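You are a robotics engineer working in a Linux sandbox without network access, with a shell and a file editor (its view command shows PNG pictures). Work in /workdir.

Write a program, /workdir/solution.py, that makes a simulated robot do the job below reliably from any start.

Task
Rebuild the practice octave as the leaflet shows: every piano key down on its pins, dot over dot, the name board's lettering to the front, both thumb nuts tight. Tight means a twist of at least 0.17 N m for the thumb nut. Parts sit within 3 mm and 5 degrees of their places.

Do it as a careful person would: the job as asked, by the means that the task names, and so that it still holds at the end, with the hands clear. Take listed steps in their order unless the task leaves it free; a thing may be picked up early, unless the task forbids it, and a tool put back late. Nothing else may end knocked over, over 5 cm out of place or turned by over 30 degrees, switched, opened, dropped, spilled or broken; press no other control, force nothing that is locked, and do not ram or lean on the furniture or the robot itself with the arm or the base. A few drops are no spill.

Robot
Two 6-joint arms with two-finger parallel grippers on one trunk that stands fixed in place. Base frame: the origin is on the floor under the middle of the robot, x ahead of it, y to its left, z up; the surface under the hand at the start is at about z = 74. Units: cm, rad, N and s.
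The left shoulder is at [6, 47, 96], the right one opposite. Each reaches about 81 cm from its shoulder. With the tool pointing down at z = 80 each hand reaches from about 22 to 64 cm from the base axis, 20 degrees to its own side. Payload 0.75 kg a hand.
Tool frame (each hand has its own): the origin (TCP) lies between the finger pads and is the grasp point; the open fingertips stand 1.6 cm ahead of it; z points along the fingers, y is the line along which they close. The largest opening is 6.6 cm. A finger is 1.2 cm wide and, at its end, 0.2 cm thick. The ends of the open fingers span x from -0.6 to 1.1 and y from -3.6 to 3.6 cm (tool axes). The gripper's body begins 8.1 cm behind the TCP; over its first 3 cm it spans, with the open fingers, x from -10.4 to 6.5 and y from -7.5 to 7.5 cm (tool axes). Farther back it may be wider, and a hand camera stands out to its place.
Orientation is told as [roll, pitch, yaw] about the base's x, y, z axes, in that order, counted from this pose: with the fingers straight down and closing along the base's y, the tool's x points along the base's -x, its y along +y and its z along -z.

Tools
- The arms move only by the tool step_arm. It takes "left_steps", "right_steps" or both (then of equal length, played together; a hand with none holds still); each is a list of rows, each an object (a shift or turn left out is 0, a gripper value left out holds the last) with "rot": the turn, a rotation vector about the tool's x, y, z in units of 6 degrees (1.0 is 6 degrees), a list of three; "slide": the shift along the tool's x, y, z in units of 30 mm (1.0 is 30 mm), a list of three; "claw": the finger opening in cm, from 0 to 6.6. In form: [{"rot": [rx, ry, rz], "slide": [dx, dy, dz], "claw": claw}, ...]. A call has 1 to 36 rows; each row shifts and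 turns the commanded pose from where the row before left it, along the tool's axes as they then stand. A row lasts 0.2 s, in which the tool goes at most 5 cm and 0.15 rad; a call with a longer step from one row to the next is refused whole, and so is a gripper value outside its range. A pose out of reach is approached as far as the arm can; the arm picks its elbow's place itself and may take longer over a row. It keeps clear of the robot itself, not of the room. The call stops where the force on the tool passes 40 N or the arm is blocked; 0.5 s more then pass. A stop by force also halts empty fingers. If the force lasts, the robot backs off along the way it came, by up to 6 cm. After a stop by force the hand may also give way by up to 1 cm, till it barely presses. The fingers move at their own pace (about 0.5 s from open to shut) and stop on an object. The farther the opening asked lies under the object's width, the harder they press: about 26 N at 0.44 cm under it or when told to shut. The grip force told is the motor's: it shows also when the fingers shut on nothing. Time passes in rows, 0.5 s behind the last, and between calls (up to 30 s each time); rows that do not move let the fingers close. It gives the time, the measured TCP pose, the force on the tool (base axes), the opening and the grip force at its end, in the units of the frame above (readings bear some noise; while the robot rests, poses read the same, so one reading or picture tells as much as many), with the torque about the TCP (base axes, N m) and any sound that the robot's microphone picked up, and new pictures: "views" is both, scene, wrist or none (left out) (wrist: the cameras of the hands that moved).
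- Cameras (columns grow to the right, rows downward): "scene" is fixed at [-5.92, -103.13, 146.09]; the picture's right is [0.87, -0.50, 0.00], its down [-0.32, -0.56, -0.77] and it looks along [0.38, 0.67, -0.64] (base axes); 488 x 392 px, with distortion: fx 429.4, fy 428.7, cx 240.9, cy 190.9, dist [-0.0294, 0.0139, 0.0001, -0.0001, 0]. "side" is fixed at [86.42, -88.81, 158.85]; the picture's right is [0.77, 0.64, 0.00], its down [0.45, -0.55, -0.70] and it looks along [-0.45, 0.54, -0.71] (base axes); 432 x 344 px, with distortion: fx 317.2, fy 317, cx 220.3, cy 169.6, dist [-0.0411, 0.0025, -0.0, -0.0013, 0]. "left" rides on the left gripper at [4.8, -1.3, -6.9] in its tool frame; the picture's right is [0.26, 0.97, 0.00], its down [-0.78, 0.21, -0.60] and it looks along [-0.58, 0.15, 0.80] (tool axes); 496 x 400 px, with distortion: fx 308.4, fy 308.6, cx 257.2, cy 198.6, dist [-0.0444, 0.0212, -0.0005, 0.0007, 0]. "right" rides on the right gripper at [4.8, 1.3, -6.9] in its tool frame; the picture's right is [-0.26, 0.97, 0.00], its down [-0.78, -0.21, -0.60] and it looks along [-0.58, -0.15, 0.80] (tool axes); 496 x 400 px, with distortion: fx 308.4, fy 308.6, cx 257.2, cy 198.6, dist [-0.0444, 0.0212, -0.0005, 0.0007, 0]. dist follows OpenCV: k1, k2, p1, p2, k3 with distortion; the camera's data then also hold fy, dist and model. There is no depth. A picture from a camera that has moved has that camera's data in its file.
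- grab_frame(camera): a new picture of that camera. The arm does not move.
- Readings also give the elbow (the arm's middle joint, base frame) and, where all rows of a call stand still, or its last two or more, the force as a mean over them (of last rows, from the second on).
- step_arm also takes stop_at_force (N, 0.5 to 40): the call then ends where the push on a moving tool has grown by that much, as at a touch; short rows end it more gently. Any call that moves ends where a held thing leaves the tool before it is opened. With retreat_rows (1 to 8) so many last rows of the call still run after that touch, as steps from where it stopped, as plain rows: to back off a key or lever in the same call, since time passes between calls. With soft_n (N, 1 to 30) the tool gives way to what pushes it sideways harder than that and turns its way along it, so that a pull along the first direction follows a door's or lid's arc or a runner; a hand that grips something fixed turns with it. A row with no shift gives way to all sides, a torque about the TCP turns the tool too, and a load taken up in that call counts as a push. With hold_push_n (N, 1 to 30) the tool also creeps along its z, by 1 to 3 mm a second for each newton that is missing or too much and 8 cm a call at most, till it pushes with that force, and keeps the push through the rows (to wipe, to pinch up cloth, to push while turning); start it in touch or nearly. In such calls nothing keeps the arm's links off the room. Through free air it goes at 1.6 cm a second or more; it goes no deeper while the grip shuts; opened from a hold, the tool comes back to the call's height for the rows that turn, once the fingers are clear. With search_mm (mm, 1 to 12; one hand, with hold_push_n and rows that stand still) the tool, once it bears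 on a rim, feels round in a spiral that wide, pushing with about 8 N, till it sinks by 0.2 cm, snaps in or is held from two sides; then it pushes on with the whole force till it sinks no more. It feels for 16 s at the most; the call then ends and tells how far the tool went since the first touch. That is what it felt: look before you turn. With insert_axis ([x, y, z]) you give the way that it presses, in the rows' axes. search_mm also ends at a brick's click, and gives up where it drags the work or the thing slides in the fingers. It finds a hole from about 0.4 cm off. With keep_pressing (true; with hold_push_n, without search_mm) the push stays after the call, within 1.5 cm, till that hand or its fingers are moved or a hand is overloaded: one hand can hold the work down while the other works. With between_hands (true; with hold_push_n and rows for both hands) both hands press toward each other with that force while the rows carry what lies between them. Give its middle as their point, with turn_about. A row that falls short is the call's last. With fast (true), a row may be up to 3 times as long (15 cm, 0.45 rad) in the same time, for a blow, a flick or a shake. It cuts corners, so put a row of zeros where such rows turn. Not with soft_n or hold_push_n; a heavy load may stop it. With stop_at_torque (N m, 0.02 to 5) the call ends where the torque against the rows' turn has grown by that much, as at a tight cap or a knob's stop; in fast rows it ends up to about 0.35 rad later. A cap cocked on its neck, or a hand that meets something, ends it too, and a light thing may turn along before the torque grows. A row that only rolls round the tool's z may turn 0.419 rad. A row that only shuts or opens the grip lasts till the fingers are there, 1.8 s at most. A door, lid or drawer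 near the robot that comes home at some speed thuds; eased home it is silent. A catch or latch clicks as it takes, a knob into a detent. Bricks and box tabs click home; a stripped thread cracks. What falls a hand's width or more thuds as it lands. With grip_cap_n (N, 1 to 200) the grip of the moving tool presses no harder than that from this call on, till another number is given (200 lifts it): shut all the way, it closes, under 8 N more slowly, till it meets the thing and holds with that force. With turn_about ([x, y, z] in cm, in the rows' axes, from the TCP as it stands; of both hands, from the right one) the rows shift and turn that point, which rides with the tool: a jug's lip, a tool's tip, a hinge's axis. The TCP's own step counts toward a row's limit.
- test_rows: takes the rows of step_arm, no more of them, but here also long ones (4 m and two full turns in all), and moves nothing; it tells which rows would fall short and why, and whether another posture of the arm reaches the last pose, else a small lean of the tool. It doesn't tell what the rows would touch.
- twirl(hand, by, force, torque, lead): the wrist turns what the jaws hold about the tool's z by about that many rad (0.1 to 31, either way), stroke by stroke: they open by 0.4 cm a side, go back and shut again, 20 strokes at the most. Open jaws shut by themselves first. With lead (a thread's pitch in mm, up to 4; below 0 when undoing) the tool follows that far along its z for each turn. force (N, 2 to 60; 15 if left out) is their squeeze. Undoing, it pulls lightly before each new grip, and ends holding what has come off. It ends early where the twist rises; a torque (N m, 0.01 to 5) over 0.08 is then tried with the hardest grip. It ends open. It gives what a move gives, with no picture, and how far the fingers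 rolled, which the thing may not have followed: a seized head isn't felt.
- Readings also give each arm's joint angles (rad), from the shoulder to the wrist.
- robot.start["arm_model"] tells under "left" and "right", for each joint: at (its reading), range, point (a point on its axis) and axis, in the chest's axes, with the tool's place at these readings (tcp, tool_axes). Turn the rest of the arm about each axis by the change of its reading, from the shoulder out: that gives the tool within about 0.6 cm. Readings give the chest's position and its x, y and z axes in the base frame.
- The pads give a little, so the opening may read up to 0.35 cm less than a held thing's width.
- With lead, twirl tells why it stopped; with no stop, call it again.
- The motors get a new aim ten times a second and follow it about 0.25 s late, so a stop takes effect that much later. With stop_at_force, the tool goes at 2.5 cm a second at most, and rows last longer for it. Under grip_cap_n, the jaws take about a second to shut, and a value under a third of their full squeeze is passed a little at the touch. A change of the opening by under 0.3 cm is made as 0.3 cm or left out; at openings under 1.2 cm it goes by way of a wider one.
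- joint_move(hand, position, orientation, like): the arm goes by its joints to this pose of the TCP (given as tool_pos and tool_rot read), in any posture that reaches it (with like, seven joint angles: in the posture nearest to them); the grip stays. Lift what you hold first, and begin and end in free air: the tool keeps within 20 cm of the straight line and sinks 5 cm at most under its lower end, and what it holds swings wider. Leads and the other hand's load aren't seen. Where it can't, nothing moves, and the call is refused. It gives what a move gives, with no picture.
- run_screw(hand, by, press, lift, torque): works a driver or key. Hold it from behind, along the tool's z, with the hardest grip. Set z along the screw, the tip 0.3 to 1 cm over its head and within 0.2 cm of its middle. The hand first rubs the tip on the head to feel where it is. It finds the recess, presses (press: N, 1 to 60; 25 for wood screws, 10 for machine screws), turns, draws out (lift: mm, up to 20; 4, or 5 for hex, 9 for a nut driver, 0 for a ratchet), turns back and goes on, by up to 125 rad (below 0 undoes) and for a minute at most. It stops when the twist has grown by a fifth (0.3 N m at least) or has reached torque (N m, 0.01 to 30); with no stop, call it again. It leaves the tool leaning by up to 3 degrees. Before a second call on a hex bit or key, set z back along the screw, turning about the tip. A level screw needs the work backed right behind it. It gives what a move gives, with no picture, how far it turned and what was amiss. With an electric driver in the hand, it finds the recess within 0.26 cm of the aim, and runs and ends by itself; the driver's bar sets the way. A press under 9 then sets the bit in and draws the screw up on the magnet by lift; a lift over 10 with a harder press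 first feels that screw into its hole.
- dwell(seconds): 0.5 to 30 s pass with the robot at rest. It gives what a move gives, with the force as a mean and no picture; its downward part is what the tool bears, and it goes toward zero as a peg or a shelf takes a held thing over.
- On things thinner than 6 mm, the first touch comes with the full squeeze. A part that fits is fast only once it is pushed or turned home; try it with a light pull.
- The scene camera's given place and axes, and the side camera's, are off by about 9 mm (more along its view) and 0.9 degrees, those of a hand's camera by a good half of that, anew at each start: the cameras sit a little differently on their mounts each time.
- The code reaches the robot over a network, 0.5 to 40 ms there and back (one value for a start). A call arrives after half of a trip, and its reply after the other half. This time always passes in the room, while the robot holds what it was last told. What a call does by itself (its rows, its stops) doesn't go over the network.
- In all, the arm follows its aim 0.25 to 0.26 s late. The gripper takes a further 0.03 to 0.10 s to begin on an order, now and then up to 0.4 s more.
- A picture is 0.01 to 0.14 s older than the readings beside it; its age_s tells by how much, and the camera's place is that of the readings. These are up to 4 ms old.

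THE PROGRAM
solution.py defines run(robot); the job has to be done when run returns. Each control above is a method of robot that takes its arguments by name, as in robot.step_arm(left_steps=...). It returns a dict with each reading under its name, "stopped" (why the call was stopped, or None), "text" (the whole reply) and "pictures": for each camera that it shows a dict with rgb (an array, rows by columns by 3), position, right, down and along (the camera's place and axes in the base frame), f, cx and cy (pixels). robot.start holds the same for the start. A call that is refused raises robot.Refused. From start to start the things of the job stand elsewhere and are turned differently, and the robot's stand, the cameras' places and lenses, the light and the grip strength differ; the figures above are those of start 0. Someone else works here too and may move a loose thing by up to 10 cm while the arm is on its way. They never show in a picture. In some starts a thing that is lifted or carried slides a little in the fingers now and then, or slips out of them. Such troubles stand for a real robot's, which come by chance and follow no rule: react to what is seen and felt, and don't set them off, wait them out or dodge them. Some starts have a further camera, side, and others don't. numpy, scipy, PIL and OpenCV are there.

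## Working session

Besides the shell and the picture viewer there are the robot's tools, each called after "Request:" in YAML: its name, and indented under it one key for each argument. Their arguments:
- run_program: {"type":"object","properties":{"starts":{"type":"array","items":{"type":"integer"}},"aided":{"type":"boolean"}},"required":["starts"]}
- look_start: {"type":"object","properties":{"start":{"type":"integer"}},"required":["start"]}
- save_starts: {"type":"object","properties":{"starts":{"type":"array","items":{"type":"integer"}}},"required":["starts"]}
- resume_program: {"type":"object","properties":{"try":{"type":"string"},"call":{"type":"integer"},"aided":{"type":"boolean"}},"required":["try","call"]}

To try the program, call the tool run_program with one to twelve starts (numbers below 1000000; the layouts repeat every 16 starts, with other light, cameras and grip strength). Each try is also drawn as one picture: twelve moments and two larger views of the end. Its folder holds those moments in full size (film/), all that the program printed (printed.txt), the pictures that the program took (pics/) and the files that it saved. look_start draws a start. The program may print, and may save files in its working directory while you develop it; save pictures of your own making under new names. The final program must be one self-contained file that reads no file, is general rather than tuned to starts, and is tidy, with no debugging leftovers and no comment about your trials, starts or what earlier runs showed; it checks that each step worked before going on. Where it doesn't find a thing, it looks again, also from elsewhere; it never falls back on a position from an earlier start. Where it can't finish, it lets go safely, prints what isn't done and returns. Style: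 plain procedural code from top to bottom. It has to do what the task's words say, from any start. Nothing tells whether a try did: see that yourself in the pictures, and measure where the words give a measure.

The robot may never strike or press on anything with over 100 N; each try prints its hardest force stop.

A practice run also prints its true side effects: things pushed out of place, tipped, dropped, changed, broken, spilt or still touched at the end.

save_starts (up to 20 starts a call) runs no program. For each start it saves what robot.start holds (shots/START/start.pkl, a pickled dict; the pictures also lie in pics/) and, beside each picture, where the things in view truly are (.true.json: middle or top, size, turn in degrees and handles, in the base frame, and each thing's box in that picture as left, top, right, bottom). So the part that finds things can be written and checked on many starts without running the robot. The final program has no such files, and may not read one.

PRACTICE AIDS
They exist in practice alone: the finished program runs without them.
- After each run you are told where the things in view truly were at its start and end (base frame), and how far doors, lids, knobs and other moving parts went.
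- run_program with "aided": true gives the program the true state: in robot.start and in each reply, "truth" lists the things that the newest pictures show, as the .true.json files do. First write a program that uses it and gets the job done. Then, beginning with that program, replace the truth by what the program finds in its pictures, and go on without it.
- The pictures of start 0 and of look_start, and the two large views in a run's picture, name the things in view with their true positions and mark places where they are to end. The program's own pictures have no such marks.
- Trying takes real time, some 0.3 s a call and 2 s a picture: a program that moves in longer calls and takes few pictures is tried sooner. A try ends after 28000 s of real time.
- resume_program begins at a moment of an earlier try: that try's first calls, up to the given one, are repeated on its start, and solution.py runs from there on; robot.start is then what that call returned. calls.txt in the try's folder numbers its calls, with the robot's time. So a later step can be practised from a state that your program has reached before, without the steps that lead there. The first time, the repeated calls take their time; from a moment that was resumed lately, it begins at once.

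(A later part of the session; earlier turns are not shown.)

```bash
cd /workdir && wc -l src/*.py && cat src/k_fit.py
```

```text
   139 src/a_geo.py
    19 src/b_fing.py
   193 src/b_parts.py
   148 src/c_vis.py
   191 src/d_arm.py
   139 src/e_fit.py
   173 src/f_find.py
   357 src/g_survey.py
   185 src/h_room.py
   176 src/i_start.py
   519 src/j_hold.py
   418 src/k_fit.py
  2657 total


# ---------------------------------------------------------------- fitting the parts

LENGTHWISE = np.array([0.5, 0.03, 0.1, 0.004, 0.02, 0.006])
ON_PINS = np.array([0.1, 0.1, 0.5, 0.02, 0.04, 0.01])
ON_STUD = np.array([0.03, 0.03, 0.4, 0.01, 0.01, 1e-3])
PROBES = ((0, 0), (0, 0), (0.12, 0), (-0.12, 0), (0, 0.12), (0, -0.12), (0.25, 0), (-0.25, 0))  # along and across a part
THREAD_PITCH, THREAD_START = 0.1, 0.63
STROKE, TIGHT = 2.3, 0.29  # rad each way; N m as read, the wrist's friction included


def sidestep(bench, arm, part):
    """A shift that keeps the part off its neighbours till it is down by its pins; the strip's end then shows against the keys."""
    y = part.place[1, 3]
    shifts = {"cheek": (-0.8, 0.05 * y, 0), "strip": (-0.8, 3.5 * arm.sign, 0), "white": (0, -0.04 * y, 0), "wide": (0, -0.04 * y, 0)}
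    return bench.frame.pose[:3, :3] @ shifts.get(part.kind, (0, 0, 0))


def call_helper(bench, arm, part):
    """Brings the free hand's camera to where it sees an end of the long part that the arm holds over its place."""
    helper = other_arm(bench, arm)
    point = apply(bench.frame.pose, part.place[:3, 3] + (0, helper.sign * 8, part.entry + 2 * (part.kind == "strip")))
    a = viewpoint(bench, helper, point, -helper.sign * 0.5, distance=20, slant=0.7)
    if a is None:
        return None
    travel(bench, helper, a, claw=6.6)
    return helper


def realign(bench, match):
    """Where the newest shot matches the frame badly, fits it anew from a little aside, since like edges lie close together there."""
    shot = bench.shot
    tried = [(match.overall + 0.05, shot.slack, match)]
    for way in (X, -X, Y, -Y) if match.overall < 0.35 else ():
        shot.slack = np.r_[0.35 * way @ camera_pose(shot)[:3, :3], 0, 0, 0]
        match = refine([shot], bench.things, {}, MEDIUM)[bench.frame]
        tried.append((match.overall, shot.slack, match))
    score, shot.slack, match = max(tried, key=lambda item: item[0])
    if len(tried) > 1: note("REALIGN", [item[0] for item in tried], shot.slack)
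    trim_by(bench, shot)
    return match


def measure(bench, arm, helper=None):
    """Measures the held part against the frame, and makes sure that neither has shifted much."""
    part, hold = arm.held, arm.hold
    check_frame(bench, realign(bench, inspect(bench, arm)[bench.frame]))
    if helper:
        above = gap(bench.frame.pose @ part.place, part.pose)[2] > part.entry - 0.5
        others = [slid(part.grip, *way) for way in ((1, 0), (-1, 0), (2, 0), (-2, 0), (0, 0.12), (0, -0.12)) if above]
        best_grip(bench, snap(bench, helper), part, LENGTHWISE, ([part.grip], others), 0.25)
    slip = untwist(part.grip @ hold.tool)
    if norm(slip[3:]) > 0.2 or norm(slip[:3]) > 2:
        note("slip", slip)
        raise Setback(f"the {part.name} has slid in the hand")


def lower(bench, arm, seat):
    """Lowers the held part toward the pose seat while it bears on nothing; a key's head swings clear of its neighbour's."""
    part = arm.held
    pin = pose(apply(seat, (BALANCE_X - part.place[0, 3], part.tail, 0)))
    swung = pin @ flat_pose(0, 0, 0, part.swing) @ inverse(pin) @ seat
    for height in (*[part.entry - 1] * (part.entry - 1 > part.drop), part.drop, part.drop - 0.2):
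        if bearing(bench, arm) < TOUCH and gap(seat, part.pose)[2] > part.drop + part.leeway / 2:
            move(bench, arm, shifted(swung, Z * height) @ inverse(part.grip), pace=0.12, free=False)
            note("down", gap(seat, part.pose), bench.reply[arm.side + "_contact_force"])
    if part.swing:
        move(bench, arm, shifted(seat, Z * gap(seat, part.pose)[2]) @ inverse(part.grip), free=False)
        note("swung", gap(seat, part.pose), bench.reply[arm.side + "_contact_force"])


def work_in(bench, arm, seat):
    """Lowers the name board on a zigzag: one end finds its slot while the other rests on its post, and then that one."""
    part = arm.held
    for top, bottom, along in ((part.entry, 2.1, -0.4), (2.1, 0.9, 0.3), (0.9, 0.5, 0.3), (0.9, 0.5, -0.3)):
        if gap(seat, part.pose)[2] > 1.0:
            zigzag = [seat @ pose((along, 0.3 * (-1) ** n, height)) for n, height in enumerate(np.arange(top, bottom, -0.12))]
            stations = [a @ inverse(part.grip) for a in (*zigzag, seat @ pose((along / 2, 0, bottom)))]
            move(bench, arm, *stations, pace=0.05, free=False)
            note("zigzag", gap(seat, part.pose), bench.reply[arm.side + "_contact_force"])
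    if gap(seat, part.pose)[2] < 1.1:
        move(bench, arm, seat @ inverse(part.grip), pace=0.1, free=False)


def over(bench, part, place, height, aside=0):
    """The tool's pose that holds the part so high above a place on the frame."""
    return shifted(bench.frame.pose @ place, Z * height + aside) @ inverse(part.grip)


def come_down(bench, arm, place, helper):
    """Measures the held part high above its place, and brings it down to the tips of its pins, but a little aside."""
    part = arm.held
    aside = sidestep(bench, arm, part)
    measure(bench, arm, helper)
    if part.clear > part.entry + 1:
        arrive(bench, arm, drawn_in(arm, over(bench, part, place, part.clear, aside)), 0.25)
        if helper:
            measure(bench, arm, helper)
        arrive(bench, arm, drawn_in(arm, over(bench, part, place, part.entry + 0.1, aside), 0.1), 0.25, pace=0.5)
        measure(bench, arm)


def thread(bench, arm, place, aside, helper):
    """Tries to get the held part down on its place; tells whether it went, and else lifts it off again."""
    part = arm.held
    arrive(bench, arm, over(bench, part, place, part.entry, aside), 0.12, pace=0.5)
    measure(bench, arm, helper)
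    hover = over(bench, part, place, part.entry, aside)
    if max(np.abs(gap(hover @ part.grip, part.pose)) * [1, 1, 0.4, 12, 12, 12]) > 0.1:
        arrive(bench, arm, hover, 0.1)
    note("hover", gap(bench.frame.pose @ place, part.pose), bearing(bench, arm))
    (work_in if part.kind == "name" else lower)(bench, arm, shifted(bench.frame.pose @ place, aside))
    if part.kind != "strip":  # there the fingers press keys down, which would mislead the cameras
        measure(bench, arm, helper)
    error = gap(bench.frame.pose @ place, part.pose)
    note("threaded", error, bench.reply[arm.side + "_contact_force"])
    if error[2] < part.drop + part.leeway and norm(error[:2]) < 0.4 and norm(error[3:5]) < 0.04:
        return True
    move(bench, arm, shifted(arm.pose, Z * (part.entry - error[2] + part.form.high[0] * norm(error[3:5]))), pace=0.3)
    measure(bench, arm, helper)
    return False


def fit(bench, arm, place):
    """Threads the part that the arm holds onto its pins or into its slots."""
    part = arm.held
    high = drawn_in(arm, over(bench, part, place, part.clear + 0.4, sidestep(bench, arm, part)))
    travel(bench, arm, high)
    helper = call_helper(bench, arm, part) if part.kind in BARS else None
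    come_down(bench, arm, place, helper)
    for probe in PROBES:
        if thread(bench, arm, place, (bench.frame.pose @ place)[:3, :2] @ probe, None if part.kind == "strip" else helper):
            return
        if part.kind == "strip":
            arrive(bench, arm, high, 0.3, pace=0.5)
            come_down(bench, arm, place, helper)
    raise Setback(f"the {part.name} does not go in")


def withdraw(bench, arm):
    move(bench, arm, drawn_in(arm, shifted(arm.pose, Z * 6)), pace=0.5)


def nut_grip(bench, arm, nut, height, angle):
    """The tool's pose on a nut that stands so far above its seat, with the wrist's last joint at this angle."""
    a = shifted(bench.frame.pose @ nut.place, Z * height) @ holds(nut)[0].tool
    return a @ twist(np.r_[0, 0, 0, Z * (angle - joints_for(arm, a)[0, 5])])


def turn_tight(bench, arm):
    """Turns a nut that has met its seat on in small steps while the pads stay on it; tells whether the twist got large enough."""
    twists = [0]
    while len(twists) < 9 and arm.opening > arm.held.width - 0.4 and arm.joints[5] < 2.85:
        play(bench, arm, rows_to(arm, [arm.aim @ twist(np.r_[0, 0, 0, Z * 0.04])]) + [{}])
        twists.append(bench.reply[arm.side + "_moment"][2])
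        note("tight", twists[-1], arm.opening)
        if np.mean(sorted(twists)[-2:]) >= TIGHT:
            return True
    return False


def stroke(bench, arm, nut, height):
    """Turns the nut in the hand as far as the wrist goes and lets it go; tells whether it came tight.

    A nut that may not have taken its thread yet is pressed on the stud, and let go only when it is down on it.
    """
    def off(aside, above):
        error = gap(bench.frame.pose @ nut.place, nut.pose)
        return loose and (norm(error[:2]) > aside or error[2] > THREAD_START + above)

    loose = height > THREAD_START - 0.08
    end = nut_grip(bench, arm, nut, height - (0.4 if loose else THREAD_PITCH * STROKE / np.pi), STROKE)
    ended = move(bench, arm, end, pace=0.5 if height < 0.15 else 1.25, free=False, stop_at_torque=0.12)
    note("turned", arm.joints[5], gap(bench.frame.pose @ nut.place, nut.pose)[:3], bench.reply[arm.side + "_contact_force"], bench.reply[arm.side + "_moment"])
    for deeper in (0.1, 0.3):
        if off(np.inf, 0.12):
            move(bench, arm, shifted(end, -Z * deeper), pace=0.12, free=False)
            note("pressed", gap(bench.frame.pose @ nut.place, nut.pose)[:3])
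    if off(0.35, np.inf):
        inspect(bench, arm)
        note("aside", gap(bench.frame.pose @ nut.place, nut.pose)[:3])
    if off(0.45, 0.12):
        nut.base = None
        raise Setback("the thumb nut does not go down on its stud")
    tight = not ended and height < 0.22 and turn_tight(bench, arm)
    let_go(bench, arm, 1.4)
    return tight


def nut_height(bench, arm, nut, height):
    """With the open fingers round the nut, looks how far it stands above its seat."""
    for angle in (-STROKE, 0, STROKE):
        arrive(bench, arm, nut_grip(bench, arm, nut, height, angle), 0.4, pace=1.25)
        nut.pose = shifted(bench.frame.pose @ nut.place, Z * height)
        matches = look(bench, arm, {nut: ON_STUD})
        error = gap(bench.frame.pose @ nut.place, nut.pose)
        note("nut", error, matches[nut].overall, matches[nut].share, matches[nut].count, matches[bench.frame].overall, bench.shot.slack)
        check_frame(bench, matches[bench.frame])
        if matches[nut].overall > 0.24 and norm(error[:2]) < 0.25:
            return error[2]
    lose(nut)
    raise Setback("the thumb nut is not on its stud")


def tighten(bench, nut):
    """Runs a nut that is on its stud down stroke by stroke, and turns it tight."""
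    arm, height = max(bench.arms, key=lambda arm: spare_reach(arm, nut_grip(bench, arm, nut, 0, 0))[0]), 0.5
    if norm(arm.pose[:3, 3] - nut.pose[:3, 3]) > 3:
        make_way(bench, arm)
        travel(bench, arm, drawn_in(arm, nut_grip(bench, arm, nut, 4, -STROKE)), claw=nut.width + 1.4)
        check_frame(bench, look(bench, arm, {})[bench.frame])
    for _ in range(18):
        height = nut_height(bench, arm, nut, height)
        if height < -0.25:
            nut.pose, nut.base = bench.frame.pose @ nut.place @ turned_over(nut, X * np.pi), None
            raise Setback("the thumb nut sits upside down on its stud")
        arrive(bench, arm, nut_grip(bench, arm, nut, height, -STROKE), 0.1, pace=1.25)
        set_fingers(bench, arm, 0)
        arm.held, arm.hold, nut.holder, nut.grip = nut, holds(nut)[0], arm, inverse(arm.pose) @ nut.pose
        if stroke(bench, arm, nut, height):
            return withdraw(bench, arm)
    raise Setback("the thumb nut does not get tight")


def ends_off(bench, part):
    """How far the part's two ends lie off their places."""
    ends = np.outer((part.form.low[0], part.form.high[0]), X)
    return apply(inverse(bench.frame.pose @ part.place) @ part.pose, ends) - ends


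def check_marks(bench, shots, part):
    """Makes sure that a part in its place shows its lettering or the right dot; a key mistaken for another is taken off again."""
    if part.kind == "name" and lettered_side(shots, bench.things, part) == -1:
        part.pose, part.base = part.pose @ flat_pose(0, 0, 0, np.pi), None
        raise Setback("the name board's lettering faces the back")
    seated = part.kind in ("white", "wide") and np.abs(ends_off(bench, part)).max() < 0.4
    name = dot_name(shots, bench.things, part) if seated else None
    note("dot", part.name, name)
    for other in loose_parts(bench):
        if other.name == name:
            part.pose, part.base, other.pose = other.pose, None, part.pose
            raise Setback(f"the {name} sits in the place of the {part.name}")


def standing(bench, part):
    """Looks at a part's place from aslant; gives how far the part stands above it, or None where it is not there."""
    frame = bench.frame
    point = apply(frame.pose, part.place[:3, 3] + Z * 1.5 - X * 7 * (part.kind in KEYS))
    arm = min(bench.arms, key=lambda arm: norm(point - arm.shoulder) + 0.4 * norm(point - arm.pose[:3, 3]))
    for yaw, slant in ((0.0, 0.7), (-0.5, 0.5), (0.5, 0.3)):
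        part.pose, part.base = frame.pose @ part.place, frame
        shots = view(bench, arm, point, yaw, distance=19, slant=slant)
        if not shots:
            continue
        check_frame(bench, refine(shots, bench.things, {frame: lying(frame.pose, 0.3, 0.02)}, MEDIUM)[frame])
        match = refine(shots, bench.things, {part: ON_PINS}, MEDIUM)[part]
        ends = ends_off(bench, part)
        note("checked", match.overall, match.share, match.count, gap(frame.pose @ part.place, part.pose), ends[:, 2], untwist(frame.pose), shots[0].slack)
        if match.overall > 0.24 and np.abs(ends[:, 1]).max() < 0.4 and ends[:, 2].min() > -0.9:
            check_marks(bench, shots, part)
            return ends[:, 2].max()
    return None


def secure(bench, part):
    """Makes sure that a part that was put on the frame is all the way down, and a nut tight."""
    if part.kind == "nut":
        tighten(bench, part)
    height = standing(bench, part)
    if height is None:
        lose(part)
        raise Setback(f"the {part.name} is not in its place")
    if height > 0.28:
        part.base, part.askew = part.base if part.kind == "nut" else None, True
        raise Setback(f"the {part.name} is not all the way down")
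    part.pose, part.done = bench.frame.pose @ part.place, True


def bring(bench, part):
    """Takes a loose part one stage on: within reach, upright, to a relay or into its place."""
    covers = [other for other in near(bench, part, 0) if other.base and other.kind in ("name", "rail", "nut")]
    if any(other.pose[2, 3] > part.pose[2, 3] + 1 for other in covers):
        raise Setback(f"the {part.name} lies under fitted parts")
    placed = Record(**{**vars(part), "pose": bench.frame.pose @ part.place})
    if make_room(bench, [other for other in near(bench, placed, 0) if other is not part]):
        return
    plan = make_plan(bench, part)
    if (plan is None or plan.cost > 8) and make_room(bench, obstacles(bench, part, plan)):
        return
    if plan is None:
        if draw_near(bench, part) or make_room(bench, [other for reach in (1, 3, 6, 10) for other in near(bench, part, reach)]):
            return
        lose(part)
        raise Setback(f"the hands cannot get at the {part.name}")
    note("==", part.name, plan.arm.side, plan.cost, plan.hold.pitch, plan.hold.roll, plan.relay is not None)
    try:
        take(bench, plan.arm, part, plan.hold)
    except Setback:
        plan.hold.cost += 0.4  # so that another hold is tried next
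        raise
    if plan.relay is not None:
        return set_down(bench, plan.arm, plan)
    if plan.place is None:
        return set_upright(bench, part)
    fit(bench, plan.arm, plan.place)
    part.base = bench.frame
    if part.kind == "nut":
        stroke(bench, plan.arm, part, THREAD_START)
    else:
        let_go(bench, plan.arm, 0.4)
        withdraw(bench, plan.arm)


# ---------------------------------------------------------------- the job

def advance(bench, part):
    """Does what is next to be done with a part; tells whether it is finished."""
    part.sought = False
    seek_all(bench)
    if part.pose is None:
        raise Setback(f"the {part.name} is not in sight")
    if part.base is None:
        bring(bench, part)
    if part.base:
        secure(bench, part)
    return part.done


def bring_frame_near(bench):
    """Shifts the frame a little if some of its places lie badly for the hands; tells whether it stands well."""
    seek_all(bench)
    shift = frame_shift(bench)
    if shift.any():
        clear_way(bench, shift)
        shift_frame(bench, shift)
    return not shift.any()


def free_hands(bench):
    """Lifts the hands off the work, finds the frame again if it is in doubt and lays down what is held."""
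    for arm in bench.arms:
        if arm.held and arm.held.base:
            let_go(bench, arm, 1.4)
        if arm.pose[2, 3] < 88:
            withdraw(bench, arm)
    if bench.doubt is not None:
        seek_frame(bench)
    for arm in bench.arms:
        if arm.held:
            set_down(bench, arm)
    bench.upset = False


def persist(bench, tries, step, *arguments):
    """Repeats a step till it tells that it is finished, and frees the hands after each setback."""
    for _ in range(tries):
        checkpoint(bench)
        try:
            if bench.upset:
                free_hands(bench)
            if step(bench, *arguments):
                return True
        except (Setback, ValueError, cv2.error) as setback:  # the latter two where a picture cannot be worked out
            note("SETBACK", setback)
            print(f"Setback: {setback}.")
            bench.upset = True
    return False


def review(bench):
    """Looks the whole octave over with both hands; what does not look right counts as not done."""
    frame, shots = bench.frame, []
    for arm, (x, yaw) in itertools.product(bench.arms, ((3, 0.0), (15, -0.7))):
        shots += view(bench, arm, apply(frame.pose, (x, 5 * arm.sign, 4)), yaw * arm.sign, distance=22, slant=0.6)
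    check_frame(bench, refine(shots, bench.things, {frame: lying(frame.pose, 0.3, 0.02)}, MEDIUM)[frame])
    for part in bench.parts:
        match = refine(shots, bench.things, {part: ON_PINS}, MEDIUM[1:], slack=None)[part]
        note("review", part.name, match.overall, match.count, ends_off(bench, part).ravel())
        part.done = not absent(match) and ends_off(bench, part)[:, 1:].max() < 0.3
        part.pose = frame.pose @ part.place
    return True


def assemble(bench):
    """Fits the parts that are not done, in the leaflet's order; stops at the first that will not go."""
    return all(part.done or persist(bench, 12, advance, part) for part in bench.parts)


def park(bench):
    for arm in bench.arms:
        make_way(bench, arm)
    return True


def put_down(bench):
    """Lowers what a hand still holds till it rests on whatever is under it, and lets it go."""
    for arm in bench.arms:
        if arm.held:
            drop = apply(arm.held.pose, part_points(arm.held))[:, 2].min() - TABLE
            move(bench, arm, shifted(arm.pose, -Z * drop), pace=0.15, free=False, stop_at_force=10)
            let_go(bench, arm, 1.2)
            withdraw(bench, arm)
    return True


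def run(robot):
    bench = set_up(robot)
    if persist(bench, 3, survey):
        persist(bench, 2, complete_survey)
        persist(bench, 3, bring_frame_near)
        if assemble(bench) and persist(bench, 2, review):
            assemble(bench)
    if not persist(bench, 3, park):
        bench.upset = False
        persist(bench, 1, put_down)
    left = [part.name for part in bench.parts if not part.done]
    print(f"Not done: {', '.join(left)}." if left else "The octave is rebuilt and both thumb nuts are tight.")
```

```bash
cd /workdir; cat st.py; cat ed.py; cat nt.sh
```

```text
Run 029: 10/12 (2 OOM-killed). Run 030 = dev build tmp/src_v30 on 120-128,130
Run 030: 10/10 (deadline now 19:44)
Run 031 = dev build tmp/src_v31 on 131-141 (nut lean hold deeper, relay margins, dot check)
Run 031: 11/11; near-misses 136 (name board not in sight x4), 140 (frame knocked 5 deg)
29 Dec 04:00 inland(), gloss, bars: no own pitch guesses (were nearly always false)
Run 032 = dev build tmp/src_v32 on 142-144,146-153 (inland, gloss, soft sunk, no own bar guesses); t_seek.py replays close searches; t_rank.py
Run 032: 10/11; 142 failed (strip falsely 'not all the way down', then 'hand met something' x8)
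# bench from a checkpoint: load_state(run,start,n)
from dev import *
import dev, lg
def load_state(run,start,n):
    state=pickle.load(open(f'{lg.rundir(run,start)}/state_{n}.pkl','rb')); s,L=lg.calls(run,start)
    bench=Record(robot=None,arms=[Record(**a,held=None) for a in state['arms']],parts=make_parts(),frame=make_part("frame","fixed",frame_solids()),platform=make_platform(),backdrop=state['backdrop'].astype(float),worktop=state.get('worktop',np.ones(state['backdrop'].shape,np.uint8)),doubt=None,least_match=.15,upset=False,home=state['home'])
    bench.things=[bench.frame,bench.platform,*bench.parts]
    for t,d in zip(bench.things,state['things']):
        d.pop('place'); t.base=bench.frame if d.pop('fitted') else None; vars(t).update(d)
    for a,k in zip(bench.arms,state['held']):
        if k is not None: a.held=bench.things[k]; a.held.holder=a
    read_arms(bench,([e['r'] for e in L if e['n']==n] or [s])[0]); return bench
def load_shots(bench,run,start,lo,hi):
    out=[]
    for k in lg.looks(run,start):
        if lo<=k['n']<=hi:
            s=Record(**k['shot']); s.arm=[a for a in bench.arms if a.side==k['shot']['arm']['side']][0]; s.fingers=finger_mask(s.opening); s.slack=np.zeros(6); out.append(s)
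    return out
def show_shots(bench,shots,scale=.9,cols=4,extra=()):
    ims=[]
    for s in shots:
        im=shot_overlay(s,bench.things+list(extra),2); cv2.putText(im,str(getattr(s,'n','')),(5,35),0,1.2,(0,255,255),2); ims.append(im)
    mont(ims,'/workdir/tmp/a.png',scale/2,cols)
def sub(path, old, new, count=1):
    s=open(path).read(); assert old in s, (path, old); open(path,'w').write(s.replace(old,new,count))
def between(path, a, b, new):
    s=open(path).read(); i=s.index(a); j=s.index(b,i) if b else len(s); open(path,'w').write(s[:i]+new+s[j:])
# nt.sh RUN START from to [grep pattern]
awk -v a=$3 -v b=$4 '{n=substr($1,2)+0; if (n>=a && n<=b) print}' runs/$(printf %03d $1)_start$2/notes.txt | grep -v "! stops so far[^(]*$" | grep -E "${5:-.}" | sed 's/array(//g; s/  */ /g; s/\[ /[/g; s/ \]/]/g; s/ t=[0-9]*//' | cut -c1-${W:-170}
```

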